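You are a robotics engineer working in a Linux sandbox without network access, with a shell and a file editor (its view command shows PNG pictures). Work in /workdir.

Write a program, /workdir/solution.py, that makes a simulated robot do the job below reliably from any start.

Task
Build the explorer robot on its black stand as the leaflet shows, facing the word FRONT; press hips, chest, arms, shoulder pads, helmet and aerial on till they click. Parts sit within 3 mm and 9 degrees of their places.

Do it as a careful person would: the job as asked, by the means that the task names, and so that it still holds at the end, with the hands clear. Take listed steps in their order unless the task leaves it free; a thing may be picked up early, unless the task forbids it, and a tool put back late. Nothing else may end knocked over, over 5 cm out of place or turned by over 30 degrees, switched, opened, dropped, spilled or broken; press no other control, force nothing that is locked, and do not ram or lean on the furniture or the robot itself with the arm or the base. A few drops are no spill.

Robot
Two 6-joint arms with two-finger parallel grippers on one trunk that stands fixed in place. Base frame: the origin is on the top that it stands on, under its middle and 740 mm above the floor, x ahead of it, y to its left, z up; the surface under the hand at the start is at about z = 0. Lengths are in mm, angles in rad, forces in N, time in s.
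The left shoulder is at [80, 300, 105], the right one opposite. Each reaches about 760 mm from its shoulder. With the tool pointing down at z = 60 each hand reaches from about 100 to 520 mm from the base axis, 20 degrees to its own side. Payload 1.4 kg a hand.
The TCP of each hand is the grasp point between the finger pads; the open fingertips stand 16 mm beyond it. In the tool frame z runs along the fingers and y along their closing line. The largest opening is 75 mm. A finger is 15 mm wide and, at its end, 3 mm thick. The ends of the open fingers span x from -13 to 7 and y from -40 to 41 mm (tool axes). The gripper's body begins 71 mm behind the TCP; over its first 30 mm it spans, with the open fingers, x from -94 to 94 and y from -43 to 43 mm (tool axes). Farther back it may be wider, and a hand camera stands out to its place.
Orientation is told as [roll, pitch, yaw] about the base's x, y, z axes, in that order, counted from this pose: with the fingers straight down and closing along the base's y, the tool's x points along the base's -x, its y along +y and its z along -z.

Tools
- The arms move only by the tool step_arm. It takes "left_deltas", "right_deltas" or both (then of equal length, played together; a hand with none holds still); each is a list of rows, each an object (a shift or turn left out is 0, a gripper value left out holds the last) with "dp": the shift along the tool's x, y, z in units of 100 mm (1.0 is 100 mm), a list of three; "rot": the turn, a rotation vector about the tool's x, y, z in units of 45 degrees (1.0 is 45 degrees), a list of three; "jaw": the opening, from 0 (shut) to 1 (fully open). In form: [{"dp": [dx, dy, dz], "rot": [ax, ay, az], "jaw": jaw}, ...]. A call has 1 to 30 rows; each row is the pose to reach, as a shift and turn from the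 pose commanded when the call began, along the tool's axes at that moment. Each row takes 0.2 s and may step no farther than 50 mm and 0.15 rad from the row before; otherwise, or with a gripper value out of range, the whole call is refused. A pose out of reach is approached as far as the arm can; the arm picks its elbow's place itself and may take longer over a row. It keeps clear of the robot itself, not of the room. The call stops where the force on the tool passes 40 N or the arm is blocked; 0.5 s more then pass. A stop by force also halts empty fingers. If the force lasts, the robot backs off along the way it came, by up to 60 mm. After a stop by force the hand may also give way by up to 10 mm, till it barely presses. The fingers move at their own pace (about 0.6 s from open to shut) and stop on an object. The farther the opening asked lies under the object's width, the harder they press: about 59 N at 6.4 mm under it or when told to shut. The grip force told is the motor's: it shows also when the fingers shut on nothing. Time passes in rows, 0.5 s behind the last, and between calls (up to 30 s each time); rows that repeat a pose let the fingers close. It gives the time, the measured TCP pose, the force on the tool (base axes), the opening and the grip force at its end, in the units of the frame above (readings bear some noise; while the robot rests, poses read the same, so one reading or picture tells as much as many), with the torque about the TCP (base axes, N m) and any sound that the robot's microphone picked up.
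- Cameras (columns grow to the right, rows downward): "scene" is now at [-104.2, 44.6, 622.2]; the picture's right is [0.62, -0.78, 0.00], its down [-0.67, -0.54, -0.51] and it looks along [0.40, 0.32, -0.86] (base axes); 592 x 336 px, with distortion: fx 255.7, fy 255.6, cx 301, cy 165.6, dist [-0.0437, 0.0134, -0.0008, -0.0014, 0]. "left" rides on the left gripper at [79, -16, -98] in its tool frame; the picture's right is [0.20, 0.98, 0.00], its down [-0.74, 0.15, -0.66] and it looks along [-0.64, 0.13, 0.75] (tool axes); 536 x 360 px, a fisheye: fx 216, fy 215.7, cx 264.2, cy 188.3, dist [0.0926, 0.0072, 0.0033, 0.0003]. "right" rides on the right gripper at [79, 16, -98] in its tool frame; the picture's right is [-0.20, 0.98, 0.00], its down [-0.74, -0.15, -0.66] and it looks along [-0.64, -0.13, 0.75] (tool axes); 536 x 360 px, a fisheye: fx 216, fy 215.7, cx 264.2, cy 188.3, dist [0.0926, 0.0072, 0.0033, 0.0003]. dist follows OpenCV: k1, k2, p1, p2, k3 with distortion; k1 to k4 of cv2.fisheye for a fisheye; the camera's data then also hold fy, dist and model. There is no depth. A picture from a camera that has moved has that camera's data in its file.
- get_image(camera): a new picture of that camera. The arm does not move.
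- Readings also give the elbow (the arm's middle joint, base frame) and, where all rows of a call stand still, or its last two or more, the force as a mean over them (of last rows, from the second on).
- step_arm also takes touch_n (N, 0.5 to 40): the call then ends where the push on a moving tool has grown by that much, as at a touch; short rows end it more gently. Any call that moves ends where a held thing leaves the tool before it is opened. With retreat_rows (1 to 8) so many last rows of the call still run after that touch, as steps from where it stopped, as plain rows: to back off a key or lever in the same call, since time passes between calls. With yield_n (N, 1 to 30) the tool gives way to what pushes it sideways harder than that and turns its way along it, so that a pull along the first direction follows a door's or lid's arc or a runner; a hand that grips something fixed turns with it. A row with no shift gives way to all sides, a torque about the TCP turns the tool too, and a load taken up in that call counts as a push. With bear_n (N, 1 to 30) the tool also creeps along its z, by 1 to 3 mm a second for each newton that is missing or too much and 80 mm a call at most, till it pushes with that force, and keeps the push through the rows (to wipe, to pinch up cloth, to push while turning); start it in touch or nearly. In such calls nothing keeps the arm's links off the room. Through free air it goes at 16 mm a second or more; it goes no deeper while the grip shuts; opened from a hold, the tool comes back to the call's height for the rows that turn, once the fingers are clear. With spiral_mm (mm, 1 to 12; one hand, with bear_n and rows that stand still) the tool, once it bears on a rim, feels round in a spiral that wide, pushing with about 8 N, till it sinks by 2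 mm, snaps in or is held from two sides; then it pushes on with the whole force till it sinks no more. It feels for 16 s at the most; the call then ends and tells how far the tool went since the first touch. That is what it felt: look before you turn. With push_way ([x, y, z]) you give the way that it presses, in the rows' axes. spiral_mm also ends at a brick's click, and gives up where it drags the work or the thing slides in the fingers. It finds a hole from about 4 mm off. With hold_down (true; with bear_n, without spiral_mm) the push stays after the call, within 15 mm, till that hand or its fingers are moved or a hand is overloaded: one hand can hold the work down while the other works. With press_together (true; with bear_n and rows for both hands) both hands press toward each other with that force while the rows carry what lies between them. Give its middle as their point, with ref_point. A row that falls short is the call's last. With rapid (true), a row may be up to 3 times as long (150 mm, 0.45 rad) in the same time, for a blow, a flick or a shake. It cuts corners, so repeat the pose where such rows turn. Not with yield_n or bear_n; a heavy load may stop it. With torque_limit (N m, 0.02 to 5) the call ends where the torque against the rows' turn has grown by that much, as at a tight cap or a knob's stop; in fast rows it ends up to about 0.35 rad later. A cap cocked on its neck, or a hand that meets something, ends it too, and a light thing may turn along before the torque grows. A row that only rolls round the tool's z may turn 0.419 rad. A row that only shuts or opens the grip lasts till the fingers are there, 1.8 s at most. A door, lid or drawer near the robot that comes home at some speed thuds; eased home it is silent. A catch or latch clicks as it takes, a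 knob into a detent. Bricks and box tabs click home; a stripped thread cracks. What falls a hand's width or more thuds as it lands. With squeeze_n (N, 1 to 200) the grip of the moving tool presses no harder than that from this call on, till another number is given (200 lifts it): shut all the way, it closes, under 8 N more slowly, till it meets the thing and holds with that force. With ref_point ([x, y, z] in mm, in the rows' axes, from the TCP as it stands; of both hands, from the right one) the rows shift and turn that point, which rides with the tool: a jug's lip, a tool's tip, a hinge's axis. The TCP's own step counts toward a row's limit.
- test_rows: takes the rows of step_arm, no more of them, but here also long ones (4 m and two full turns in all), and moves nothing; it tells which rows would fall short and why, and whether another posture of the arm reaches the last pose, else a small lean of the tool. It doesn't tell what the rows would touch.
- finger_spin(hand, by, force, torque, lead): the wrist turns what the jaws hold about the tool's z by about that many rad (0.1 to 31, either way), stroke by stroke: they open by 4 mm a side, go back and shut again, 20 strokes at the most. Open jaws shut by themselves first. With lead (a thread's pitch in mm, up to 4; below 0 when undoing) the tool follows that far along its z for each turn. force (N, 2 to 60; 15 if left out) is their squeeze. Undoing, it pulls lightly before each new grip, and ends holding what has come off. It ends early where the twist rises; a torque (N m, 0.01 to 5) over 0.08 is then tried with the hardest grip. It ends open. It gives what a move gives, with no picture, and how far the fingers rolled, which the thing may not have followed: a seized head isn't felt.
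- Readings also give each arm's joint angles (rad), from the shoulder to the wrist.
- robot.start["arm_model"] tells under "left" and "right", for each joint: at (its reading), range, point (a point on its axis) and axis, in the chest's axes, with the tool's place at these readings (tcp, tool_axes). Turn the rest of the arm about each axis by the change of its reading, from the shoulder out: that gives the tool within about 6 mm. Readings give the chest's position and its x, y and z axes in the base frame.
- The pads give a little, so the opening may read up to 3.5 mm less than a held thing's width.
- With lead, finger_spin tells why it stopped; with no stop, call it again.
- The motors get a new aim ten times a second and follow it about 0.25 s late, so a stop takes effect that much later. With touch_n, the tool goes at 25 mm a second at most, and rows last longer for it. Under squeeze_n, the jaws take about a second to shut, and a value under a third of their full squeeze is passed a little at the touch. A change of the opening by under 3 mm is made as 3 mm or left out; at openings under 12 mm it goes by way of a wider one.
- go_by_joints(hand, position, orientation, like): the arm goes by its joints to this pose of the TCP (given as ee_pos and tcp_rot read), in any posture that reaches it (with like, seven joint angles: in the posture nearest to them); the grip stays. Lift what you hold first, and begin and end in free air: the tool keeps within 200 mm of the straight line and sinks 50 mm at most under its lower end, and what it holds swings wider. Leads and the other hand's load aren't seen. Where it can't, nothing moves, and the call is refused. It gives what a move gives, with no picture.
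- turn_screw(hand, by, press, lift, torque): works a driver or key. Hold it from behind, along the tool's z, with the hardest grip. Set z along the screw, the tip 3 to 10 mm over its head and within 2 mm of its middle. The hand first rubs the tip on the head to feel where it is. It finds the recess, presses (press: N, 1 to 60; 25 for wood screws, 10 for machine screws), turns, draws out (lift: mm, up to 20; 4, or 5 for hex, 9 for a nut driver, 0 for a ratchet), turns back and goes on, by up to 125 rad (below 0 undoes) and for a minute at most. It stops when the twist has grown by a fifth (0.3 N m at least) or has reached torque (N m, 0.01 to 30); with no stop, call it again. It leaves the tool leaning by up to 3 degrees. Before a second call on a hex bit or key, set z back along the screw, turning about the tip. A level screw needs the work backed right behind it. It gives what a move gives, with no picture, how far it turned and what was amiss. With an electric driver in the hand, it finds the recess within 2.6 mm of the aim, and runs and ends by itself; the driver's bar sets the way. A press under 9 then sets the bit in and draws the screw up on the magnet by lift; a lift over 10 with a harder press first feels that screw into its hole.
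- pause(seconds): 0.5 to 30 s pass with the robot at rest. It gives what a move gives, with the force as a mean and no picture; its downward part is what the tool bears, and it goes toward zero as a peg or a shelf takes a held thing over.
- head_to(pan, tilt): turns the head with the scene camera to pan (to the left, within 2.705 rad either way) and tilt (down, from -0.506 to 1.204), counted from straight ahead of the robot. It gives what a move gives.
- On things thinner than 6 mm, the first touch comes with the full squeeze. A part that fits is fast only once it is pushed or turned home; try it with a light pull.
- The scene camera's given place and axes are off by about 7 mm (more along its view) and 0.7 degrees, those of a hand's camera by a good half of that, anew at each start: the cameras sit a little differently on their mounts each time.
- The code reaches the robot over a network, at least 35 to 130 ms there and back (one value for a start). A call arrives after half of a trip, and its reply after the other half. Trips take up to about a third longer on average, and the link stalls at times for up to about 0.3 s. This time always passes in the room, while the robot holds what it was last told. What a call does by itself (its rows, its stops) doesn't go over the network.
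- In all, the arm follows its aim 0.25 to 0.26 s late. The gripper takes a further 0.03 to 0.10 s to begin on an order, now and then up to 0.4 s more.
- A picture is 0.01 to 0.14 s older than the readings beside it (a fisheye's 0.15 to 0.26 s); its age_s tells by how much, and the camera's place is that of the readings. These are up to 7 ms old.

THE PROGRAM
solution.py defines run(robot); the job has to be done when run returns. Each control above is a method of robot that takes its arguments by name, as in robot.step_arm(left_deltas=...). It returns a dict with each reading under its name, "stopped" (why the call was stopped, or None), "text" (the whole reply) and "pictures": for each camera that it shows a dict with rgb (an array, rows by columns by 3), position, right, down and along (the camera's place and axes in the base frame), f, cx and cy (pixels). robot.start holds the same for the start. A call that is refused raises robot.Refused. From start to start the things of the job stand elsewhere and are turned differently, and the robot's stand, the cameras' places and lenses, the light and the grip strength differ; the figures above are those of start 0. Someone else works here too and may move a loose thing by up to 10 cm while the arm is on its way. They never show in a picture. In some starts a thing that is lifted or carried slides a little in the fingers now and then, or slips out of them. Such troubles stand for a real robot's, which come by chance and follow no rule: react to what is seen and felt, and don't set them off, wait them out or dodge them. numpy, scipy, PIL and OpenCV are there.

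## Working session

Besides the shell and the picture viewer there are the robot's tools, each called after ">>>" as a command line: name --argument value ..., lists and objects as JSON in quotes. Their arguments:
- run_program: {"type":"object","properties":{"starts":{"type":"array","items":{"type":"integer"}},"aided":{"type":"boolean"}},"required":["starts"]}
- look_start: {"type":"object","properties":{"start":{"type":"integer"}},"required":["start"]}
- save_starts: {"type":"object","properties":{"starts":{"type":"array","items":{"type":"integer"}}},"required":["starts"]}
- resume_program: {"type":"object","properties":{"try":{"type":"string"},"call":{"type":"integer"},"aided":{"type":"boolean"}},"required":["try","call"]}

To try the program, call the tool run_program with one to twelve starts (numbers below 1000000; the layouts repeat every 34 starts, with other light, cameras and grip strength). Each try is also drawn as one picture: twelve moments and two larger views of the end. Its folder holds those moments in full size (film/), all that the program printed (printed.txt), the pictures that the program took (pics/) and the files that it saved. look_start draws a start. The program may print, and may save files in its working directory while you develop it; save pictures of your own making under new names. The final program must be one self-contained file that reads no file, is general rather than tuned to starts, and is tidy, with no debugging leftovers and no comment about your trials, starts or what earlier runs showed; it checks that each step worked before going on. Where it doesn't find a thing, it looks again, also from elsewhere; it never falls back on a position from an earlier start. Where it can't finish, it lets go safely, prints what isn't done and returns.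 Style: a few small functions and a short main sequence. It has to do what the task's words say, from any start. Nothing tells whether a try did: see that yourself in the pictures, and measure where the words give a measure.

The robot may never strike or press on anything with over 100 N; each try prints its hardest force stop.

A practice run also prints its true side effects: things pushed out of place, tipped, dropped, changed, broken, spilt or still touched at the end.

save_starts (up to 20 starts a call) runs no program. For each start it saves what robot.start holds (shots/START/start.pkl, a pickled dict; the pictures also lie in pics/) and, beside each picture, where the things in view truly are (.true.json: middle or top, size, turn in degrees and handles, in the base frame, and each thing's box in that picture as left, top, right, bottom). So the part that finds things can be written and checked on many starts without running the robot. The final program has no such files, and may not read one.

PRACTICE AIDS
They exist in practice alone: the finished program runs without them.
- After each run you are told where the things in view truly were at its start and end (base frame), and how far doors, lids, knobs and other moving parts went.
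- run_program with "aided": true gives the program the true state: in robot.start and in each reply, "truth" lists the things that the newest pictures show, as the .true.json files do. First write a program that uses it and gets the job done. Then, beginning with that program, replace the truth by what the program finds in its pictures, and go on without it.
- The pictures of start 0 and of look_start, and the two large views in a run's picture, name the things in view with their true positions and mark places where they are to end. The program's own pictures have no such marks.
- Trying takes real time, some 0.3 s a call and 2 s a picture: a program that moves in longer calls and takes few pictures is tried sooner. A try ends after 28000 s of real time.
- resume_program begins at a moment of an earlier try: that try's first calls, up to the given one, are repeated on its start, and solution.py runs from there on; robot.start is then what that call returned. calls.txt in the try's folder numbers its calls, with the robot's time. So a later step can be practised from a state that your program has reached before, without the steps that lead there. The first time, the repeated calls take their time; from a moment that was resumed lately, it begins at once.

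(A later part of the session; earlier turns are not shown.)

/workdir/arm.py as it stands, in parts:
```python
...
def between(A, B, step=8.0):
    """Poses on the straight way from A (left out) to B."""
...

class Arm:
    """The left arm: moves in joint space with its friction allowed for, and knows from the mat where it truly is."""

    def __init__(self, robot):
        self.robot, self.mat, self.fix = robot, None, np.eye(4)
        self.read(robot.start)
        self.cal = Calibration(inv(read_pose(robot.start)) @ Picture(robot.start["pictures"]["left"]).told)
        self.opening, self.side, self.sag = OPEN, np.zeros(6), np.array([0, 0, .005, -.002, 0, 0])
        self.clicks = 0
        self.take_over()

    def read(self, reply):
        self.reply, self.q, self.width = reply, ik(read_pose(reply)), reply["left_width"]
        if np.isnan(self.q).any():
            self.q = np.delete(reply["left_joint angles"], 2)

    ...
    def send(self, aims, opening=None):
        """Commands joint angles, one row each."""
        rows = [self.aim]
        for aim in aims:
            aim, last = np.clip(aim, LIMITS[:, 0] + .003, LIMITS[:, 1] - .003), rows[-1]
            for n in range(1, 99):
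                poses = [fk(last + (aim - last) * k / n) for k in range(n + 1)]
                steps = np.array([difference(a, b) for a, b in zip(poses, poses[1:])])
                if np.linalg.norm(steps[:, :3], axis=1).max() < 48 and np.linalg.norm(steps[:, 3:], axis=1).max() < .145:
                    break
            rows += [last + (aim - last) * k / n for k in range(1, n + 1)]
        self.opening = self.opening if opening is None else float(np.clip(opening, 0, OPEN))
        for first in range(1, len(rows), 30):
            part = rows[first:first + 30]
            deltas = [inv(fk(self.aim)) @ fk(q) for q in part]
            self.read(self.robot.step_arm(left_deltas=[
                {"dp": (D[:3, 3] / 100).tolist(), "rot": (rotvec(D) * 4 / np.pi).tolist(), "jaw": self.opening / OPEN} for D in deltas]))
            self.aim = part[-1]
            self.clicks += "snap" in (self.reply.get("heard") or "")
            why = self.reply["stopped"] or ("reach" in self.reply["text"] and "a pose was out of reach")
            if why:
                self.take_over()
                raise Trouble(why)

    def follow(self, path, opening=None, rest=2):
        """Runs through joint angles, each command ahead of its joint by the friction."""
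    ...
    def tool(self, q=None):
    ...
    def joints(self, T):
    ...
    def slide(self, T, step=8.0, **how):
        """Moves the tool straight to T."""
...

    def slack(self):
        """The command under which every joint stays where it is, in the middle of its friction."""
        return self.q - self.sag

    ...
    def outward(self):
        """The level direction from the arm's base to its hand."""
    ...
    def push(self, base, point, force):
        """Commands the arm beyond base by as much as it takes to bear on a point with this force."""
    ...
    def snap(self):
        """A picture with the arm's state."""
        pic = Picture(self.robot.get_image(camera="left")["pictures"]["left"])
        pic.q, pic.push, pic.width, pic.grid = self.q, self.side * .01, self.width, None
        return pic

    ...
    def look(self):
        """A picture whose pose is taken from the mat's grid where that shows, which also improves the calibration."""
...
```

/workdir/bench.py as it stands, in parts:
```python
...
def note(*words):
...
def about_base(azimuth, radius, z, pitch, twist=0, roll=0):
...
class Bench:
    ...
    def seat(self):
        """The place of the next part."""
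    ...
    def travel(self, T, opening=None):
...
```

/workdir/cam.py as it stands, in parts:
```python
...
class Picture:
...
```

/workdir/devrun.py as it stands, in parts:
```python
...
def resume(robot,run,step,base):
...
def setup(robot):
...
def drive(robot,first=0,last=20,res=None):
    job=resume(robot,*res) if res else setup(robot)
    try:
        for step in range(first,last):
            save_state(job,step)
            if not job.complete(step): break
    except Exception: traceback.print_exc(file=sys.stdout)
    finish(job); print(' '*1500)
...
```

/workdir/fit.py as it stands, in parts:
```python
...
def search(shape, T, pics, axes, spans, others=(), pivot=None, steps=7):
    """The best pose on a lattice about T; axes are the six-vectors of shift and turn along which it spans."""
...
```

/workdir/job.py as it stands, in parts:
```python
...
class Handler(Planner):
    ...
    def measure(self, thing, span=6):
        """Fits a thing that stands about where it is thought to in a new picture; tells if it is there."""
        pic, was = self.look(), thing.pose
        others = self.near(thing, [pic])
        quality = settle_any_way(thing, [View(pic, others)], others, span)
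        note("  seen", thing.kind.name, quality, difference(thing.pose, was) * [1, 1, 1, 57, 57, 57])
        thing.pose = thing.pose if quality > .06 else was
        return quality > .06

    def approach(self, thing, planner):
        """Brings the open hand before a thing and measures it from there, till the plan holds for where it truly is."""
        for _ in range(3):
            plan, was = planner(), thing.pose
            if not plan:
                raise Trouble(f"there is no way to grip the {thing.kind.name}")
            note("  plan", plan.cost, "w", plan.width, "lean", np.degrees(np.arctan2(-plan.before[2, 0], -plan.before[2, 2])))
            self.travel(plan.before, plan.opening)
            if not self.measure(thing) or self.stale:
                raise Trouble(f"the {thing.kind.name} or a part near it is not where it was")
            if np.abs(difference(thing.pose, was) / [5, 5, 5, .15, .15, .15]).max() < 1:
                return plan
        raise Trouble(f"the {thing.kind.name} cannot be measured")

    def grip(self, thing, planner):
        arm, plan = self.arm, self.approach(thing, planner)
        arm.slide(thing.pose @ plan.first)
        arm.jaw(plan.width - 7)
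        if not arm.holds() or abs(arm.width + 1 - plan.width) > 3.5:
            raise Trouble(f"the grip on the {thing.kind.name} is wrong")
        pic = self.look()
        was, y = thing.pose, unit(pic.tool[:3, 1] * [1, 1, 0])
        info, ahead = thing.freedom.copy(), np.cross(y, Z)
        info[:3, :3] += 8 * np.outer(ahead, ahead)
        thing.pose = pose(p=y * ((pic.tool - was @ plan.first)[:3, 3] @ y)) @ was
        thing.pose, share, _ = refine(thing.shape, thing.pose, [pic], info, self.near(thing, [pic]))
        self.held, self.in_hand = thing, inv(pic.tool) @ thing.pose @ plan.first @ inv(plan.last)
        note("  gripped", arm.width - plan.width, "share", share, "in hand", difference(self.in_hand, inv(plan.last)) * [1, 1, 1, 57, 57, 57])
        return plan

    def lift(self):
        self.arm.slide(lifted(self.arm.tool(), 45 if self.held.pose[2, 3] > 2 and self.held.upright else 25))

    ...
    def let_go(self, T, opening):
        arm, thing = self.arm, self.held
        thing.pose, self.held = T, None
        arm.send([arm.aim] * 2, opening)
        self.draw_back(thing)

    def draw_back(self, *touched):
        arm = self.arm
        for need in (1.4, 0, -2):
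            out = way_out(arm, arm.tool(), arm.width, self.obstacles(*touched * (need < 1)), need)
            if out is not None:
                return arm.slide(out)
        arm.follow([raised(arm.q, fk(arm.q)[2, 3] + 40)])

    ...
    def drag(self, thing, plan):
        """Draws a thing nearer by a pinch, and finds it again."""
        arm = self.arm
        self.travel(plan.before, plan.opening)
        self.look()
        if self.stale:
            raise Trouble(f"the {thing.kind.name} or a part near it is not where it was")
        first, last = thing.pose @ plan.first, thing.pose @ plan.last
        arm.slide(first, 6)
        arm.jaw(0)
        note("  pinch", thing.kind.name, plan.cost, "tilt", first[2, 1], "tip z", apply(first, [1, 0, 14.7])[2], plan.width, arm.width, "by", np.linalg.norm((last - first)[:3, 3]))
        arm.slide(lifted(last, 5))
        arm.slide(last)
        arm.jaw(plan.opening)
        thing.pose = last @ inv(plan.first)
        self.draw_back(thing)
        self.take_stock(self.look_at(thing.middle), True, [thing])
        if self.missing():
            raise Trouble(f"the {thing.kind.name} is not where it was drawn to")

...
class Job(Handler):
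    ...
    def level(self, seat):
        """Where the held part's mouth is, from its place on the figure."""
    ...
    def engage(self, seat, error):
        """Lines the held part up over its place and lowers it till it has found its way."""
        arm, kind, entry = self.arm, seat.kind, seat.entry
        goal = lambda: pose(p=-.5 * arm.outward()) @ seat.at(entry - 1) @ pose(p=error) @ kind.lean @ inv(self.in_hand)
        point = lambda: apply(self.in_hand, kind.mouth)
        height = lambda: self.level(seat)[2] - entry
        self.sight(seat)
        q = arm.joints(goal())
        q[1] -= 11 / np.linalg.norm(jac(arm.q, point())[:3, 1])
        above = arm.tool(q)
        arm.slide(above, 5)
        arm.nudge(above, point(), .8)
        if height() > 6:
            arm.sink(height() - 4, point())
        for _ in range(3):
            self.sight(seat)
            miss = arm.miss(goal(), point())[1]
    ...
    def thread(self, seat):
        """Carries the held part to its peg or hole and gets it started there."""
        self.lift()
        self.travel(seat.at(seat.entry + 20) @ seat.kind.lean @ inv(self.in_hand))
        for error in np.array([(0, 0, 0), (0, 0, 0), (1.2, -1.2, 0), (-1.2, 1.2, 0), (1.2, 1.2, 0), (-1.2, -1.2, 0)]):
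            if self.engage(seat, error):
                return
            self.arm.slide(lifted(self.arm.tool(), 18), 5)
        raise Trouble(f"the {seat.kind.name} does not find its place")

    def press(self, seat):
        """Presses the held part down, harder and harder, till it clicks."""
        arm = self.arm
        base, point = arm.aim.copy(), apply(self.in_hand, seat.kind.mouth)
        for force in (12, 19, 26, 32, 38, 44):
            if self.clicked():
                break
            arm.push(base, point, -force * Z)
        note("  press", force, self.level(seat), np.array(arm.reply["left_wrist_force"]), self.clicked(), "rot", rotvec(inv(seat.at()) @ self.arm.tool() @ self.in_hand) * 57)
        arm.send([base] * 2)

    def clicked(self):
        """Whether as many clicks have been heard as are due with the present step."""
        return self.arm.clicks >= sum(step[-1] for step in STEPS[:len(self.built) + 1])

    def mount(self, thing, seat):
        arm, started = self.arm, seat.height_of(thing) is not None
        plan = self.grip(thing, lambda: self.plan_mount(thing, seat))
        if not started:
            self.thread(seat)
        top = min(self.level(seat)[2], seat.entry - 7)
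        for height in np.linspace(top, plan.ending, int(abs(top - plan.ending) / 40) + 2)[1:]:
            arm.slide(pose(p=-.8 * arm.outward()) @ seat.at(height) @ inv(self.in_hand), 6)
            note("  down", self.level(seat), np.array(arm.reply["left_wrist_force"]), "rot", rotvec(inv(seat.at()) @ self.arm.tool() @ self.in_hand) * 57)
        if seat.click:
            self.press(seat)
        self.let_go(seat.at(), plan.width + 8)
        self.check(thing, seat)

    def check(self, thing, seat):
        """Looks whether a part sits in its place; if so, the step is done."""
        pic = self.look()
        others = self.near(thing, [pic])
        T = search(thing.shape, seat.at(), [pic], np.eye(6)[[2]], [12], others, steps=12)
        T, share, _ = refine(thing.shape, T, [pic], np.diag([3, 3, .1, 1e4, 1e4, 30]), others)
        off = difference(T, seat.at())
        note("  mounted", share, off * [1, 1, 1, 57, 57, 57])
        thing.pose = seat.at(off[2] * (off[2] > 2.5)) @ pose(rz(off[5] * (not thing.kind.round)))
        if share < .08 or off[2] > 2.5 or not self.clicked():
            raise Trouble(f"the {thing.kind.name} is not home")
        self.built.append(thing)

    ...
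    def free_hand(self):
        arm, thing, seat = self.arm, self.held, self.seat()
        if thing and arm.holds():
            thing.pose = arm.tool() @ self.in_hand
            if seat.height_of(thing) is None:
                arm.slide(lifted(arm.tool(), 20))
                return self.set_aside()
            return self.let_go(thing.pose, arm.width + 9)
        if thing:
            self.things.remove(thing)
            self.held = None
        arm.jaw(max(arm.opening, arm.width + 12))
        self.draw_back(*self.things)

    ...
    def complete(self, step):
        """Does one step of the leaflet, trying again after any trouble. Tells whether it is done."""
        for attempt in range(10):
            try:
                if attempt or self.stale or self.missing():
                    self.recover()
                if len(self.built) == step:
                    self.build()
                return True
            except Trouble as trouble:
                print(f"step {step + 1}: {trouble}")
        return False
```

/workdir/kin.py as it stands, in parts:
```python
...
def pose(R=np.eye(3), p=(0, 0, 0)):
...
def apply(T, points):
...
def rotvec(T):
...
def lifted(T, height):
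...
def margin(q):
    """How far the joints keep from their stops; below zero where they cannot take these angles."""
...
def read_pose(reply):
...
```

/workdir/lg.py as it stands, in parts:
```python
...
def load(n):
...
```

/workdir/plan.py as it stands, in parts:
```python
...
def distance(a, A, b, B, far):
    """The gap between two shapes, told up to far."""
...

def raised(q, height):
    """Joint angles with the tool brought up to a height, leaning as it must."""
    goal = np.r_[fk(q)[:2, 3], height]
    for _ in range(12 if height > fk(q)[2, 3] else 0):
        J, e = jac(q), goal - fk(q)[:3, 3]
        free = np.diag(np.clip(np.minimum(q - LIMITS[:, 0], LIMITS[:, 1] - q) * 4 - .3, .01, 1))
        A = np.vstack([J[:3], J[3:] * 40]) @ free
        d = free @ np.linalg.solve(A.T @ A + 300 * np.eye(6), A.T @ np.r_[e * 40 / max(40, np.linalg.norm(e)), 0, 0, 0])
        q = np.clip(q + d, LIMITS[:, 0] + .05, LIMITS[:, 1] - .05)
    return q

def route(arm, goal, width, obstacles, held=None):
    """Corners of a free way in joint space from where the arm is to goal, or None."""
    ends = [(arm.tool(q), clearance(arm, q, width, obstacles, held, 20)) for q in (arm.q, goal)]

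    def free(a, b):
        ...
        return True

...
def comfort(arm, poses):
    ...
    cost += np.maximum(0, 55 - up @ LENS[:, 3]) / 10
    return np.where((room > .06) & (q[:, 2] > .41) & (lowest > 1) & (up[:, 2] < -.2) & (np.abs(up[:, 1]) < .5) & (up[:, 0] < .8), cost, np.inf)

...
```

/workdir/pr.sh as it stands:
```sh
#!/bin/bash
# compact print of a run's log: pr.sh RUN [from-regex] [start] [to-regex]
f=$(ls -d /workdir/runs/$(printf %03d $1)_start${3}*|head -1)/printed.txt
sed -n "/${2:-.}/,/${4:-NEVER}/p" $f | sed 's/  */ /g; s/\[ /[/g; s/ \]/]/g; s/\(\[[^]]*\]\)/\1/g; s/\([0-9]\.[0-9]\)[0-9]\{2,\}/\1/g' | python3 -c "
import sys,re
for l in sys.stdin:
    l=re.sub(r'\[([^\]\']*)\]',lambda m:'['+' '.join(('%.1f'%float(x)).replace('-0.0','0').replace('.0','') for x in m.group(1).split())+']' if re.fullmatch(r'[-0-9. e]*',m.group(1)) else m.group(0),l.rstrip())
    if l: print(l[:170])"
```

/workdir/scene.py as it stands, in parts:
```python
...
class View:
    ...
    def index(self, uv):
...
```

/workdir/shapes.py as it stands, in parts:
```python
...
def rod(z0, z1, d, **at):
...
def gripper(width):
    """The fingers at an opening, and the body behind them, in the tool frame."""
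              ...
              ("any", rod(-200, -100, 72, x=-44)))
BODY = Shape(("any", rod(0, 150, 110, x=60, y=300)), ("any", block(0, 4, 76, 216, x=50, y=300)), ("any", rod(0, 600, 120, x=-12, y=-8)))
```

>>> resume_program --try "021_start0" --call 254 --aided true

```text
start 0: the program ran to its end; ended at 671 s after 65 calls; force stops 0; side effects: fig chest is still touched; picture: runs/023_start0/film.png
truly, at the start (base frame, mm): purple boot middle [432.0, 398.0, 8.0], turned -150.0 degrees; white shin middle [371.0, 360.0, 22.0], turned -132.0 degrees; grey thigh middle [486.0, 357.0, 18.0], turned 178.0 degrees; purple boot middle [256.0, 282.0, 8.0], turned -158.0 degrees; white shin middle [322.0, 179.0, 22.0], turned -136.0 degrees; grey thigh middle [411.0, 103.0, 18.0], turned -113.0 degrees; black waist middle [532.0, 445.0, 8.0], turned -150.0 degrees; blue air tank middle [335.0, 97.0, 23.0], turned -137.0 degrees; blue air tank middle [266.0, 46.0, 23.0], turned -163.0 degrees; grey backpack middle [200.0, 112.0, 11.0], turned -136.0 degrees; flag middle [236.0, -78.0, 47.0], turned -135.0 degrees; yellow lantern middle [202.0, -21.0, 33.0], turned -135.0 degrees; white hip block middle [426.0, 515.0, 25.0], turned -114.0 degrees; purple chest middle [637.0, 381.0, 29.0], turned -147.0 degrees; white arm middle [512.0, 569.0, 38.0], turned -129.0 degrees; white arm middle [96.0, 132.0, 38.0], turned -163.0 degrees
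truly, at the end (base frame, mm): purple boot middle [441.0, 270.0, 24.0], turned -137.0 degrees; white shin middle [446.0, 265.0, 54.0], turned -137.0 degrees; grey thigh middle [446.0, 264.0, 94.0], turned 42.0 degrees; purple boot middle [411.0, 241.0, 24.0], turned -137.0 degrees; white shin middle [415.0, 236.0, 54.0], turned -137.0 degrees; grey thigh middle [416.0, 235.0, 94.0], turned -139.0 degrees; black waist middle [431.0, 250.0, 140.0], turned -138.0 degrees; blue air tank middle [335.0, 97.0, 23.0], turned -137.0 degrees; blue air tank middle [266.0, 46.0, 23.0], turned -163.0 degrees; grey backpack middle [200.0, 112.0, 11.0], turned -136.0 degrees; flag middle [236.0, -78.0, 47.0], turned -135.0 degrees; yellow lantern middle [202.0, -21.0, 33.0], turned -135.0 degrees; white hip block middle [430.0, 251.0, 137.0], turned -137.0 degrees; purple chest middle [438.0, 240.0, 206.0], turned -136.0 degrees; white arm middle [512.0, 569.0, 38.0], turned -129.0 degrees; white arm middle [96.0, 132.0, 38.0], turned -163.0 degrees
0.28 0.39 [-0.11 -0.17  0.23] at [ 0.22 -1.38 -0.25] rot [-1.18 -0.76 -0.55]
  before (-3, 0, 0) [-0.34 -1.7  -0.33] [-0.2 -0.3 -0.7]
   SPIRAL dt 18.0 None ["left joints allow a turn about the tool's z of: [3.142, -1.047]", 'the left tool went since the first touch: [0.0, 0.1, -0.7]']
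    -> [  0.81  -0.14 -12.2 ] [-2.1  0.6  4.7] None
  S 0.28 0.4 [ 0.    0.81 -0.83] at [  1.02  -0.44 -11.93] rot [-2.01 -0.4  -0.7 ]
  S 0.28 0.36 [-0.06  0.13 -0.18] at [ 3.3   1.27 16.38] rot [-0.46 -0.64 -0.38]
  S 0.3 0.42 [0.16 0.15 0.42] at [ 2.9  -3.06  1.1 ] rot [-0.61 -0.73 -0.1 ]
  S 0.28 0.39 [-0.18 -0.22  0.28] at [-0.02 -3.92  2.17] rot [-0.9   0.14  0.19]
  before (0, -3, 0) [ 0.15 -3.48  0.9 ] [-1.8  0.5  1. ]
   SPIRAL dt 17.4 None ["left joints allow a turn about the tool's z of: [3.142, -1.047]", 'the left tool went since the first touch: [0.4, -0.3, -0.3]']
    -> [-1.89 -2.72  0.78] [ 0.4 -0.5  7. ] None
  S 0.29 0.36 [ 0.08  0.14 -0.44] at [-1.59 -2.48  0.81] rot [0.36 2.13 0.31]
```

```bash
cd /workdir && ./pr.sh 23
```

```text
 plan 0.8 w 38 lean 36.0
 seen chest 0.15 [-0.4 0.6 0 0 0 0.3]
 gripped -0.9 share 0.19 in hand [-1.6 0.1 3 -0.3 -0.5 -0.6]
 S 0.24 0.35 [0 -0.4 -0.5] at [1.8 -1.8 16.3] rot [-0.7 -1 -0.1]
 S 0.26 0.41 [0.1 -0.1 -0.1] at [4.2 -3.4 0.9] rot [-0.8 -0.8 0.2]
 S 0.27 0.43 [0 0.2 0.2] at [3.3 1 1.3] rot [0.2 -0.8 0.1]
 before (3, 0, 0) [3.5 0.8 0.9] [-1.7 0.4 1.5]
 SPIRAL dt 6.4 stopped in row 3 (left hand): it sank and bears again, or is held from two sides; the commanded pose is now the measured one ["left joints allow a turn abo
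 -> [0.7 -1 -10.4] [-1 0 2.8] None
 S 0.29 0.42 [0 0.2 -0.1] at [1.4 -0.5 -11.1] rot [-1.3 -1.2 0.1]
 S 0.27 0.36 [0 -0.2 -0.1] at [1.6 -0.9 16] rot [-0.5 -0.7 0.1]
 S 0.27 0.41 [-0.2 0.1 -0.1] at [0.9 0.6 -0.3] rot [-1 -1 0.1]
 S 0.28 0.42 [0.2 0 0] at [1 0.7 -0.3] rot [-1 -1 0.1]
 before (0, 3, 0) [0.7 0.5 -0.1] [-1.9 1.3 -0.7]
 SPIRAL dt 17.8 None ["left joints allow a turn about the tool's z of: [3.1, -1.0]", 'the left tool went since the first touch: [0.7, -0.3, -0.7]']
 -> [1.1 0.6 -12.2] [-2.8 0.4 6.3] None
 S 0.31 0.39 [0.3 0.7 -1] at [1.1 -0.2 -11.7] rot [-2.3 -0.1 0]
 S 0.28 0.38 [-0.6 0.5 -0.1] at [3.8 0.5 16.4] rot [-0.6 -0.3 -0.4]
 S 0.28 0.38 [0.1 0.1 0.1] at [0 -1.1 -0.2] rot [-1 -0.8 -0.5]
 S 0.28 0.39 [-0.1 -0.2 0.2] at [0.2 -1.4 -0.2] rot [-1.2 -0.8 -0.6]
 before (-3, 0, 0) [-0.3 -1.7 -0.3] [-0.2 -0.3 -0.7]
 SPIRAL dt 18.0 None ["left joints allow a turn about the tool's z of: [3.1, -1.0]", 'the left tool went since the first touch: [0.0, 0.1, -0.7]']
 -> [0.8 -0.1 -12.2] [-2.1 0.6 4.7] None
 S 0.28 0.4 [0 0.8 -0.8] at [1 -0.4 -11.9] rot [-2 -0.4 -0.7]
 S 0.28 0.36 [-0.1 0.1 -0.2] at [3.3 1.3 16.4] rot [-0.5 -0.6 -0.4]
 S 0.3 0.42 [0.2 0.1 0.4] at [2.9 -3.1 1.1] rot [-0.6 -0.7 -0.1]
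 S 0.28 0.39 [-0.2 -0.2 0.3] at [0 -3.9 2.2] rot [-0.9 0.1 0.2]
 before (0, -3, 0) [0.1 -3.5 0.9] [-1.8 0.5 1]
 SPIRAL dt 17.4 None ["left joints allow a turn about the tool's z of: [3.1, -1.0]", 'the left tool went since the first touch: [0.4, -0.3, -0.3]']
 -> [-1.9 -2.7 0.8] [0.4 -0.5 7] None
 S 0.29 0.36 [0.1 0.1 -0.4] at [-1.6 -2.5 0.8] rot [0.4 2.1 0.3]
```

```bash
cd /workdir && cat > solution.py <<'E'
import sys; sys.path.insert(0,'/workdir')
from devrun import *
def run(robot):
    arm=Arm(robot); rng=np.random.default_rng(0); out=[]
    arm.follow([ik(about_base(-10,330,150,10))])
    while len(out)<450:
        az,z,lean,tw,roll=rng.uniform([-100,5,-10,-80,-15],[50,110,55,80,15])
        A=about_base(az,340,z+20,lean,tw,roll); B=about_base(az,rng.uniform(90,130),z,lean,tw,roll)
        way=[U for U in between(A,B,5)]
        ok=[margin(ik(U))>.02 for U in way]
        if margin(ik(A))<.05 or not all(ok[:25]): continue
        B=way[(ok+[False]).index(False)-1]
        rows=[inv(fk(arm.aim))@T for T in (about_base(az,340,150,10),A,B)]
        try: t=robot.test_rows(left_deltas=[{"dp":(D[:3,3]/100).tolist(),"rot":(rotvec(D)*4/np.pi).tolist()} for D in rows])['text']
        except Exception as e: t='refused '+str(e)
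        out.append((A,B,t))
    pickle.dump(out,open('body.pkl','wb')); print(' '*1500)
E
```

```text
(no output)
```

>>> run_program --starts '[0]' --aided true

```text
start 0: the program ran to its end; ended at 30 s after 452 calls; force stops 0; side effects: none; picture: runs/024_start0/film.png
truly, at the start (base frame, mm): purple boot middle [432.0, 398.0, 8.0], turned -150.0 degrees; white shin middle [371.0, 360.0, 22.0], turned -132.0 degrees; grey thigh middle [486.0, 357.0, 18.0], turned 178.0 degrees; purple boot middle [256.0, 282.0, 8.0], turned -158.0 degrees; white shin middle [322.0, 179.0, 22.0], turned -136.0 degrees; grey thigh middle [411.0, 103.0, 18.0], turned -113.0 degrees; black waist middle [532.0, 445.0, 8.0], turned -150.0 degrees; blue air tank middle [335.0, 97.0, 23.0], turned -137.0 degrees; blue air tank middle [266.0, 46.0, 23.0], turned -163.0 degrees; grey backpack middle [200.0, 112.0, 11.0], turned -136.0 degrees; flag middle [236.0, -78.0, 47.0], turned -135.0 degrees; yellow lantern middle [202.0, -21.0, 33.0], turned -135.0 degrees; white hip block middle [426.0, 515.0, 25.0], turned -114.0 degrees; purple chest middle [637.0, 381.0, 29.0], turned -147.0 degrees; white arm middle [512.0, 569.0, 38.0], turned -129.0 degrees; white arm middle [96.0, 132.0, 38.0], turned -163.0 degrees
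truly, at the end (base frame, mm): purple boot middle [432.0, 398.0, 8.0], turned -150.0 degrees; white shin middle [371.0, 360.0, 22.0], turned -132.0 degrees; grey thigh middle [486.0, 357.0, 18.0], turned 178.0 degrees; purple boot middle [256.0, 282.0, 8.0], turned -158.0 degrees; white shin middle [322.0, 179.0, 22.0], turned -136.0 degrees; grey thigh middle [411.0, 103.0, 18.0], turned -113.0 degrees; black waist middle [532.0, 445.0, 8.0], turned -150.0 degrees; blue air tank middle [335.0, 97.0, 23.0], turned -137.0 degrees; blue air tank middle [266.0, 46.0, 23.0], turned -163.0 degrees; grey backpack middle [200.0, 112.0, 11.0], turned -136.0 degrees; flag middle [236.0, -78.0, 47.0], turned -135.0 degrees; yellow lantern middle [202.0, -21.0, 33.0], turned -135.0 degrees; white hip block middle [426.0, 515.0, 25.0], turned -114.0 degrees; purple chest middle [637.0, 381.0, 29.0], turned -147.0 degrees; white arm middle [512.0, 569.0, 38.0], turned -129.0 degrees; white arm middle [96.0, 132.0, 38.0], turned -163.0 degrees
```

```bash
cd /workdir && cat > t36.py <<'E'
from devrun import *
import re
out=pickle.load(open('runs/024_start0/body.pkl','rb'))
pts=[];free=[];n=0
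for A,B,t in out:
    m=re.search(r"row 3: the arm would meet the robot's body; short by ([\d.]+) mm",t)
    if 'row 1' in t or 'row 2' in t: n+=1; continue
    if m:
        d=B[:3,3]-A[:3,3]; L=np.linalg.norm(d); T=B.copy(); T[:3,3]-=d/L*float(m.group(1)); pts.append(T)
    else: free.append(B)
print(len(pts),len(free),n); print(set(re.sub(r'[-\d.]+','#',t)[:160] for A,B,t in out))
pts=np.array(pts); free=np.array(free); pickle.dump((pts,free),open('bodypts.pkl','wb'))
import matplotlib
E
python3 t36.py 2>&1 | cut -c1-900
cat > t37.py <<'E'
from devrun import *
pts,free=pickle.load(open('bodypts.pkl','rb'))
im=np.full((900,1200,3),255,np.uint8)
P=np.array([apply(T,[79,-16,-98]) for T in pts]); F=np.array([apply(T,[79,-16,-98]) for T in free])
col=lambda z: tuple(int(c) for c in cv2.applyColorMap(np.uint8([[np.clip(z*1.2,0,255)]]),cv2.COLORMAP_JET)[0,0])
for p in P: cv2.circle(im,(int(p[0]*2+100),int(900-(p[1]-50)*2)),4,col(p[2]),-1)
for p in F: cv2.circle(im,(int(p[0]*2+100),int(900-(p[1]-50)*2)),3,col(p[2]),1)
cv2.circle(im,(220,400),110,(0,0,0)); cv2.rectangle(im,(100+24,400-216),(100+176,400+216),(0,0,0))
for p in P:
    r=np.hypot(p[0]-60,p[1]-300); az=np.degrees(np.arctan2(p[1]-300,p[0]-60))
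    cv2.circle(im,(int(700+r*2),int(850-p[2]*3)),4,col((az+110)*1.3),-1)
cv2.imwrite('v/a.png',im)
E
python3 t37.py
```

```text
349 52 49
{"left hand would fall short: row #, # (row #: the arm would meet the robot's body; short by # mm and # rad; no clear posture reaches the last pose from here; it ", "left hand would fall short: row # (row #: the arm would meet the robot's body; short by # mm and # rad; no clear posture reaches the last pose from here; it doe", "left hand would fall short: row #, #, # (row #: the arm would meet the robot's body; short by # mm and # rad; another posture of the arm reaches the last pose)", "left hand would fall short: row #, # (row #: the arm would meet the robot's body; short by # mm and # rad; another posture of the arm reaches the last pose)", "left hand would fall short: row # (row #: the arm would meet the robot's body; short by # mm and # rad; another posture of the arm reaches the last pose)", "left hand would fall short: row # (row #: the arm would meet the robot's body; short by # 
Traceback (most recent call last):
  File "/workdir/t36.py", line 13, in <module>
    import matplotlib
ModuleNotFoundError: No module named 'matplotlib'
```

View /workdir/v/a.png

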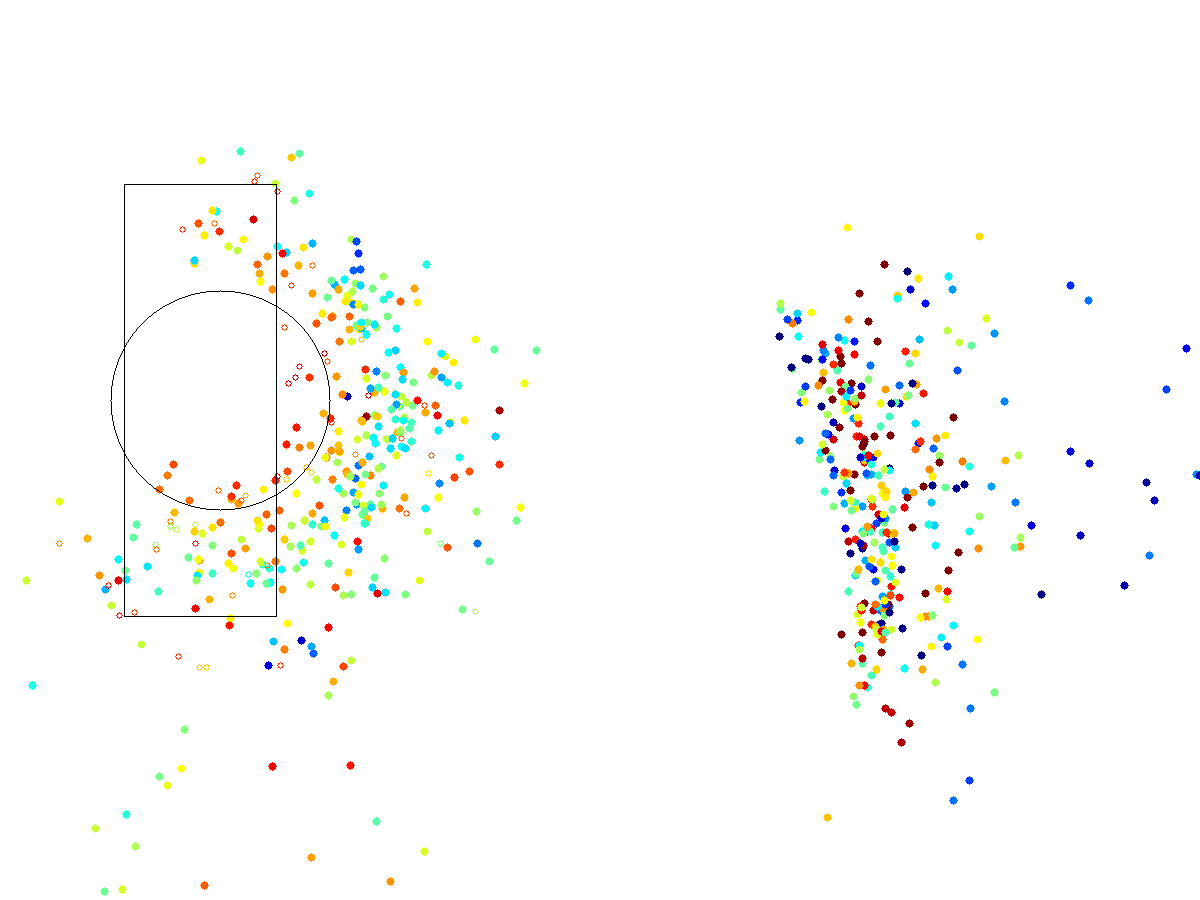

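```bash
cd /workdir && cat > t38.py <<'E'
from devrun import *
pts,free=pickle.load(open('bodypts.pkl','rb'))
def gaps(B):
    return np.array([min(distance(s,T,B,np.eye(4),200) for s in (gripper(75),WRIST)) for T in pts])
g=gaps(BODY); print(np.percentile(g,[5,25,50,75,90,95,99]))
for k in np.argsort(-g)[:45]:
    T=pts[k]; print('%.0f'%g[k],T[:3,3].round(),'cam',apply(T,[79,-16,-98]).round(),'q',ik(T).round(2))
E
python3 t38.py
```

```text
[-19.67  -8.47  -0.41   5.93  10.59  14.25  19.53]
34 [198.  98.  27.] cam [106. 177.  62.] q [ 1.01 -0.42  2.63  0.33  1.67  0.14]
26 [221. 127.  17.] cam [107. 173.  47.] q [ 0.47 -0.61  2.94 -0.01  1.18  0.49]
23 [ 73. 179.  65.] cam [ -6. 231. 149.] q [ 1.51 -0.46  2.41  1.18  1.76  0.62]
20 [189. 299.  95.] cam [ 98. 286. 182.] q [-0.15 -0.53  2.32  1.22  1.44 -0.05]
20 [170. 403.  31.] cam [166. 312. 119.] q [-1.13 -0.6   2.65  0.84  1.37  0.56]
20 [180. 297.  70.] cam [115. 291. 179.] q [-0.06 -0.26  2.31  1.24  1.49 -0.07]
19 [110. 189.  76.] cam [ 88. 260. 179.] q [ 1.27 -0.35  2.32  1.23  1.6  -0.23]
18 [161. 179.   8.] cam [169. 285.  78.] q [ 0.86 -0.5   2.65  0.78  1.35 -0.95]
18 [150. 166.  18.] cam [180. 271.  83.] q [ 0.95 -0.55  2.64  0.82  1.32 -1.08]
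17 [145. 197.  97.] cam [ 93. 278. 180.] q [ 0.87 -0.54  2.31  1.21  1.49 -0.26]
17 [101. 154.  60.] cam [132. 246. 141.] q [ 1.53 -0.58  2.49  1.    1.61 -0.7 ]
16 [108. 147.  43.] cam [141. 248. 114.] q [ 1.38 -0.61  2.57  0.88  1.5  -0.77]
16 [100. 164.  49.] cam [134. 241. 144.] q [ 1.23 -0.22  2.34  1.13  1.36 -0.68]
16 [155. 387.  11.] cam [218. 325. 101.] q [-0.92 -0.33  2.56  0.99  1.67  1.14]
15 [272. 330.  85.] cam [156. 279.  89.] q [-0.02 -0.91  2.68  0.53  1.77  0.18]
15 [146. 382.  24.] cam [151. 302. 121.] q [-0.83 -0.31  2.5   1.01  1.65  0.48]
15 [117. 162.  58.] cam [169. 251. 131.] q [ 1.18 -0.53  2.46  1.08  1.34 -1.07]
14 [134.  95.  82.] cam [114. 218. 101.] q [ 1.13 -0.75  2.59  0.59  1.34 -0.37]
14 [181. 408.  29.] cam [188. 330. 130.] q [-1.3  -0.6   2.71  0.78  1.2   0.77]
14 [269. 235.  79.] cam [156. 289.  95.] q [ 0.19 -0.76  2.62  0.56  1.34 -0.32]
14 [129. 191.  87.] cam [ 68. 257. 177.] q [ 0.76 -0.51  2.35  1.19  1.37 -0.03]
14 [278. 316.  76.] cam [156. 297. 105.] q [-0.08 -0.67  2.56  0.6   1.55 -0.06]
14 [220. 446.  62.] cam [142. 350.  88.] q [-0.72 -0.71  2.64  0.53  1.6   0.02]
12 [159. 220.  35.] cam [182. 290. 138.] q [ 0.99 -0.35  2.49  1.1   1.58 -1.01]
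12 [141. 200.  68.] cam [177. 261. 173.] q [ 1.26 -0.41  2.4   1.24  1.63 -1.02]
12 [161. 181.  26.] cam [148. 290.  90.] q [ 0.93 -0.67  2.67  0.8   1.45 -0.76]
12 [102. 166.  91.] cam [ 66. 252. 177.] q [ 1.39 -0.46  2.3   1.18  1.66 -0.06]
12 [270. 304.  47.] cam [151. 277.  80.] q [-0.05 -0.67  2.66  0.52  1.56  0.09]
11 [210. 444.  53.] cam [136. 356. 105.] q [-0.53 -0.44  2.49  0.69  1.85 -0.05]
11 [274. 343.  70.] cam [148. 336.  85.] q [-0.38 -0.75  2.65  0.52  1.25 -0.32]
11 [169. 174.  12.] cam [175. 288.  68.] q [ 0.87 -0.71  2.76  0.7   1.36 -1.02]
11 [212. 455.  22.] cam [127. 365.  47.] q [-1.03 -0.62  2.79  0.32  1.23 -0.12]
11 [215. 334.  26.] cam [128. 248.  58.] q [-0.03 -0.93  2.8   0.71  1.89  0.57]
11 [263. 378.  62.] cam [148. 325.  70.] q [-0.08 -0.8   2.74  0.44  1.93 -0.08]
11 [190. 346.  55.] cam [210. 246. 131.] q [-0.37 -0.61  2.5   1.12  1.79  1.27]
11 [272. 310.  76.] cam [153. 299. 120.] q [-0.29 -0.57  2.49  0.7   1.24 -0.08]
10 [191. 373. 105.] cam [105. 311. 176.] q [-0.88 -0.61  2.35  1.14  1.21 -0.1 ]
10 [105. 104.  33.] cam [ 83. 208. 102.] q [ 1.22 -0.34  2.47  0.71  1.37 -0.16]
10 [256. 228.  64.] cam [133. 238.  91.] q [ 0.39 -0.74  2.63  0.58  1.67  0.16]
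10 [260. 249.  50.] cam [136. 246.  72.] q [ 0.44 -0.72  2.69  0.52  1.86  0.18]
10 [254. 378.  22.] cam [128. 379.  42.] q [-0.12 -0.88  2.94  0.3   1.74 -0.63]
10 [177. 222.  15.] cam [157. 309. 105.] q [ 0.95 -0.53  2.67  0.85  1.69 -0.79]
10 [206. 132.  15.] cam [ 84. 167.  23.] q [ 0.93 -0.84  2.98  0.13  1.81  0.55]
10 [238. 239.  19.] cam [136. 246.  93.] q [ 0.57 -0.22  2.47  0.75  1.87  0.07]
10 [166. 158.  29.] cam [153. 276.  74.] q [ 1.06 -0.84  2.77  0.64  1.53 -0.75]
```

```bash
cd /workdir && cat > ed.py <<'E'
def sub(path, old, new, count=1):
    s=open(path).read()
    assert s.count(old)>=1, (path, old[:60], 'not found')
    assert count!=1 or s.count(old)==1, (path, old[:60], s.count(old))
    open(path,'w').write(s.replace(old,new))
E
python3 - <<'E'
from ed import sub
sub('shapes.py','''("any", rod(0, 150, 110, x=60, y=300))''','''("any", rod(0, 160, 132, x=60, y=300))''')
sub('arm.py','''        self.robot, self.mat, self.fix = robot, None, np.eye(4)
''','''        self.robot, self.mat, self.fix = robot, None, np.eye(4)
        self.snaps, self.pops, self.shunned = 0, 0, []
''')
sub('arm.py','''        self.clicks = 0
''','')
sub('arm.py','''            self.clicks += "snap" in (self.reply.get("heard") or "")
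''','')
sub('arm.py','''    def read(self, reply):
        self.reply, self.q, self.width = reply, ik(read_pose(reply)), reply["left_width"]
''','''    def listen(self, reply):
        """Counts the clicks of joints that go home, and the pops of those that come apart."""
        heard = reply.get("heard") or ""
        self.snaps, self.pops = self.snaps + heard.count("snap"), self.pops + heard.count("pop")
        return reply

    def read(self, reply):
        self.reply, self.q, self.width = self.listen(reply), ik(read_pose(reply)), reply["left_width"]
''')
sub('arm.py','''Picture(self.robot.get_image(camera="left")["pictures"]["left"])''','''Picture(self.listen(self.robot.get_image(camera="left"))["pictures"]["left"])''')
sub('arm.py','''    def slack(self):''','''    def rise(self, height, step=8.0):
        """Lifts the tool straight up; where the arm cannot do so, it leans as it must."""
        T = lifted(self.tool(), height)
        if margin(self.joints(T)) > .02 and self.joints(T)[2] > .36:
            return self.slide(T, step)
        self.follow([raised(self.q, fk(self.q)[2, 3] + height * k / 4) for k in range(1, 5)])

    def slack(self):''')
s=open('plan.py').read()
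a=s.index('def raised'); b=s.index('def route')
raised=s[a:b]; open('plan.py','w').write(s[:a]+s[b:])
sub('arm.py','class Arm:',raised+'class Arm:')
sub('plan.py','''    return np.where((room''','''    for T in arm.shunned:
        cost += 4 * np.exp(-(((poses - T) * [6, 6, 6, .03]) ** 2).sum((1, 2)) / 4)
    return np.where((room''')
sub('job.py','''quality > .06 else was
        return quality > .06''','''quality > .025 else was
        return quality > .025''')
sub('job.py','''        arm.slide(thing.pose @ plan.first)
''','''        self.doing = [thing.pose @ plan.first, plan.goal @ plan.last]
        arm.slide(self.doing[0])
''')
sub('job.py','''            self.travel(plan.before, plan.opening)
            if not self.measure''','''            self.doing = [was @ plan.first]
            self.travel(plan.before, plan.opening)
            if not self.measure''')
sub('job.py','''self.arm.slide(lifted(self.arm.tool(), 45 if self.held.pose[2, 3] > 2 and self.held.upright else 25))''','''self.arm.rise(45 if self.held.pose[2, 3] > 2 and self.held.upright else 25)''')
sub('job.py','''        arm.follow([raised(arm.q, fk(arm.q)[2, 3] + 40)])''','''        arm.rise(40)''')
sub('job.py','''self.arm.slide(lifted(self.arm.tool(), 18), 5)''','''self.arm.rise(18, 5)''')
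sub('job.py','''arm.slide(lifted(arm.tool(), 20))''','''arm.rise(20)''')
sub('job.py','''pose(p=-.5 * arm.outward()) @ seat.at(entry - 1)''','''pose(p=-.4 * arm.outward()) @ seat.at(entry)''')
sub('job.py','''        q[1] -= 11 / np''','''        q[1] -= 10 / np''')
sub('job.py','''        for error in np.array([(0, 0, 0), (0, 0, 0), (1.2, -1.2, 0), (-1.2, 1.2, 0), (1.2, 1.2, 0), (-1.2, -1.2, 0)]):
            if self.engage(seat, error):''','''        for error, way in zip([0, 0] + [1.5] * 4 + [2.5] * 4, np.radians([0, 0, 120, 30, 210, 300, 75, 345, 165, 255])):
            if self.engage(seat, rz(way) @ X * error):''')
s=open('job.py').read()
a=s.index('    def press'); b=s.index('    def mount')
s=s[:a]+'''    def press(self, seat):
        """Presses the held part down, harder and harder, till it clicks.

        A push on a shoulder aims between the legs, so as not to lever the hips off; one on the head also sets loose joints below."""
        arm, aside = self.arm, np.sign(seat.offset[0])
        base, point = arm.aim.copy(), apply(self.in_hand, seat.kind.mouth)
        for force in (10, 14, 17, 20, 23, 26, 29, 32, 36, 40, 44):
            if self.clicked() and (aside or not self.unclicked()):
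                break
            arm.push(base, point, -force * (Z + .2 * aside * seat.at()[:3, 0]))
        note("  press", force, self.level(seat), np.array(arm.reply["left_wrist_force"]), arm.snaps, arm.pops, "rot", rotvec(inv(seat.at()) @ self.arm.tool() @ self.in_hand) * 57)
        arm.send([base] * 2)

    def clicked(self):
        """Whether a click has been heard in the present step, if one is due."""
        return not self.seat().click or self.arm.snaps > self.snaps_before

    def unclicked(self):
        """How many joints, up to that of the present step, are not heard to be home."""
        return max(0, sum(step[-1] for step in STEPS[:len(self.built) + 1]) - self.arm.snaps + self.arm.pops)

'''+s[b:]
open('job.py','w').write(s)
sub('job.py','''        thing.pose = seat.at(off[2] * (off[2] > 2.5)) @ pose(rz(off[5] * (not thing.kind.round)))
        if share < .08 or off[2] > 2.5 or not self.clicked():''','''        low = off[2] < 2.5 + 2 * (seat.click + self.unclicked())
        thing.pose = seat.at(0 if low else off[2]) @ pose(rz(off[5] * (not thing.kind.round)))
        if share < .08 or not low or not self.clicked():''')
sub('job.py','''        for attempt in range(10):
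            try:''','''        self.snaps_before = self.arm.snaps
        for attempt in range(10):
            try:
                self.doing = []''')
sub('job.py','''                print(f"step {step + 1}: {trouble}")''','''                print(f"step {step + 1}: {trouble}")
                self.arm.shunned += self.doing''')
sub('job.py','''        thing.pose, self.held = T, None
''','''        thing.pose, self.held = T, None
''')
sub('job.py','''        self.travel(plan.before, plan.opening)
        self.look()
''','''        first, last = self.doing = thing.pose @ plan.first, thing.pose @ plan.last
        self.travel(plan.before, plan.opening)
        self.look()
''')
sub('job.py','''        first, last = thing.pose @ plan.first, thing.pose @ plan.last
        arm.slide(first, 6)''','''        arm.slide(first, 6)''')
E
cat > solution.py <<'E'
import sys; sys.path.insert(0,'/workdir')
from devrun import *
def run(robot):
    job=resume(robot,21,12,RES); job.arm.snaps,job.arm.pops,job.arm.shunned=5,0,[]
    go(job,12,20)
E
grep -n "call" runs/021_start2/printed.txt | tail -3; python3 - <<'E'
from ed import sub
sub('devrun.py','''    job=resume(robot,*res) if res else setup(robot)
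    try:''','''    go(resume(robot,*res) if res else setup(robot),first,last)
def go(job,first,last):
    try:''')
E
./pr.sh 21 '^10 left' 2 | head -50
```

```text
151:10 left arm (call 359)
168:11 shoulder pad (call 398)
184:12 shoulder pad (call 447)
10 left arm (call 359)
 plan 1.4 w 18 lean 16.0
 seen left arm 0.09 [-0.1 -0.3 0 0 0 -0.7]
 gripped -0.4 share 0.25 in hand [-0.9 0.3 2.7 -0.4 0 -0.7]
 seen left arm 0.27 [-2.9 -2.1 0 0 0 -0.1]
 plan 4.1 w 18 lean 40.0
 seen left arm 0.27 [0 0.1 0 0 0 0.7]
 gripped -0.7 share 0.33 in hand [-1.1 -0.3 2.4 0.5 0 0.2]
 S 0.34 0.34 [0.3 0 0.5] at [0.8 -2.9 20.3] rot [-0.4 -3.6 0]
 S 0.34 0.32 [0 0.2 0] at [1.1 -3 5.1] rot [0.8 -3.1 0.1]
 miss [6.5 -0.6 -0.1] 0
 S 0.36 0.35 [0 0.2 0.3] at [1 -2.3 5.3] rot [0.9 -3.2 0.1]
 miss [6.6 0.1 0] 6
 engaged [1 0 -7.4] [0 0.6 -0.5]
 down [1.2 0.4 5.6] [0.7 -1.5 3.9] rot [0.9 0.2 -0.2]
 press 12 [1.2 0.4 5.6] [0.7 -1.5 3.9] True rot [0.9 0.2 -0.2]
 mounted 0.26 [0.5 -0.4 2.4 0 -0.1 -0.4]
11 shoulder pad (call 398)
 plan 2.7 w 28 lean 36.0
 seen shoulder pad 0.27 [-0.2 0.3 0 0 0 0.5]
 gripped -1.0 share 0.31 in hand [1.1 -0.3 0.9 0.1 0 0.2]
 S 0.38 0.31 [-0.4 -0.8 -0.8] at [3.8 -0.4 21.2] rot [-0.1 -0.3 -0.7]
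 S 0.36 0.26 [0.1 -0.5 0] at [1.4 -3 6] rot [0.5 1 0]
 miss [7.3 -0.6 -0.6] 4
 S 0.37 0.26 [-0.1 -0.2 -0.1] at [1.1 -3.1 6.3] rot [0.5 1.1 0.1]
 miss [7.5 -0.5 -0.9] 4
 S 0.36 0.27 [0 0.3 0] at [2.3 -1.9 6.5] rot [0.8 0.7 -0.1]
 miss [8.1 -0.1 0.8] 3
 engaged [0.6 -0.6 -1.8] [-1.1 -0.5 -0.4]
 coaxed [0 0 0] [0.8 0.1 -4.1] [-0.4 0.5 -0.6]
 down [-0.6 -0.9 2.9] [1.8 -0.8 2.5] rot [0.1 0.3 0.2]
 press 32 [3 -1.9 -3.6] [1.5 -0.1 18.1] True rot [0 -0.7 0]
 mounted 0.48 [0.1 0 1.3 0 0 0.1]
12 shoulder pad (call 447)
 plan 4.8 w 28 lean 40.0
 seen shoulder pad 0.22 [-0.1 0 0 0 0 -0.2]
step 13: a pose was out of reach
found 23 missing []
 plan 4.8 w 28 lean 40.0
 seen shoulder pad 0.19 [0 0.1 0 0 0 -0.3]
step 13: a pose was out of reach
found 23 missing []
 plan 4.8 w 28 lean 40.0
 seen shoulder pad 0.22 [-0.1 0.1 0 0 0 0.2]
step 13: a pose was out of reach
found 23 missing []
 plan 4.8 w 28 lean 40.0
 seen shoulder pad 0.21 [0.1 0.1 0 0 0 -0.2]
step 13: a pose was out of reach
found 23 missing []
```

```bash
cd /workdir && cat > solution.py <<'E'
import sys; sys.path.insert(0,'/workdir')
from devrun import *
def run(robot):
    job=resume(robot,21,10,359); job.arm.snaps,job.arm.pops,job.arm.shunned=3,0,[]
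    go(job,10,20)
E
python3 -c "import solution"
```

```text
(no output)
```

>>> resume_program --try "021_start2" --call 359 --aided true

```text
start 2: the program ran to its end; ended at 2123 s after 773 calls; force stops 0; side effects: none; picture: runs/025_start2/film.png
truly, at the start (base frame, mm): purple boot middle [365.0, 445.0, 8.0], turned -113.0 degrees; white shin middle [377.0, 349.0, 22.0], turned -105.0 degrees; grey thigh middle [526.0, 301.0, 18.0], turned -154.0 degrees; purple boot middle [234.0, 302.0, 8.0], turned -146.0 degrees; white shin middle [325.0, 159.0, 22.0], turned -158.0 degrees; grey thigh middle [357.0, 84.0, 18.0], turned -154.0 degrees; black waist middle [533.0, 381.0, 8.0], turned -163.0 degrees; blue air tank middle [308.0, 47.0, 23.0], turned -150.0 degrees; blue air tank middle [296.0, 5.0, 23.0], turned -98.0 degrees; grey backpack middle [246.0, 71.0, 11.0], turned -136.0 degrees; flag middle [236.0, -78.0, 47.0], turned -135.0 degrees; yellow lantern middle [202.0, -21.0, 33.0], turned -135.0 degrees; white hip block middle [504.0, 495.0, 25.0], turned -108.0 degrees; purple chest middle [643.0, 371.0, 29.0], turned -141.0 degrees; white arm middle [549.0, 584.0, 38.0], turned -129.0 degrees; white arm middle [148.0, 234.0, 38.0], turned -119.0 degrees
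truly, at the end (base frame, mm): purple boot middle [411.0, 238.0, 24.0], turned -134.0 degrees; white shin middle [445.0, 264.0, 54.0], turned -133.0 degrees; grey thigh middle [446.0, 263.0, 94.0], turned -133.0 degrees; purple boot middle [440.0, 269.0, 24.0], turned -133.0 degrees; white shin middle [415.0, 234.0, 54.0], turned -134.0 degrees; grey thigh middle [417.0, 233.0, 94.0], turned 136.0 degrees; black waist middle [431.0, 248.0, 140.0], turned -133.0 degrees; blue air tank middle [466.0, 239.0, 189.0], turned -135.0 degrees; blue air tank middle [442.0, 212.0, 189.0], turned -73.0 degrees; grey backpack middle [454.0, 225.0, 171.0], turned -132.0 degrees; flag middle [429.0, 309.0, 164.0], turned -135.0 degrees; yellow lantern middle [359.0, 237.0, 149.0], turned -179.0 degrees; white hip block middle [429.0, 249.0, 137.0], turned -133.0 degrees; purple chest middle [439.0, 240.0, 177.0], turned -135.0 degrees; white arm middle [450.0, 298.0, 154.0], turned -133.0 degrees; white arm middle [381.0, 227.0, 154.0], turned -133.0 degrees
call 1071)
  plan -0.36585242 w 22 lean 31.21
  seen lantern 0.37 [-0.18  0.09 -0.04 -0.4   0.35 -9.12]
  plan -0.37794346 w 22 lean 31.67
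  seen lantern 0.3 [ -0.34   0.26   0.04   0.04   0.3  -10.73]
  plan -0.38147733 w 22 lean 31.54
  seen lantern 0.32 [  0.16  -0.03   0.09  -0.4   -0.69 -13.58]
step 20: the lantern cannot be measured
found 23 missing []
  plan -0.37895957 w 22 lean 31.72
  seen lantern 0.33 [-0.09 -0.58  0.14 -0.01 -0.58  0.73]
  gripped -1.5 share 0.39 in hand [-1.88  0.89  3.65 -1.41 -0.27 -0.5 ]
  S 0.29 0.36 [-0.14 -0.22 -0.86] at [-0.07 -0.46 19.66] rot [-0.12 -0.06  0.05]
  S 0.28 0.31 [ 0.22 -0.35 -0.2 ] at [ 0.44 -1.73  2.57] rot [ 0.05 -0.17 -0.07]
    miss [ 2.93 -0.9  -0.66] 0
  S 0.24 0.34 [-0.02 -0.08 -0.13] at [ 0.88 -0.6   3.21] rot [ 0.36 -0.38 -0.2 ]
    miss [ 3.25 -0.11  0.37] 4
  engaged [ 1.24 -1.4  -8.27] [-0.2  0.5 -0.7]
  down [-0.02 -1.6   0.4 ] [ 0.5 -0.1 -0.1] rot [-0.18 -0.45 -0.03]
  mounted 0.46 [-0.03  0.04 -1.85  0.02 -0.04 -0.78]
```

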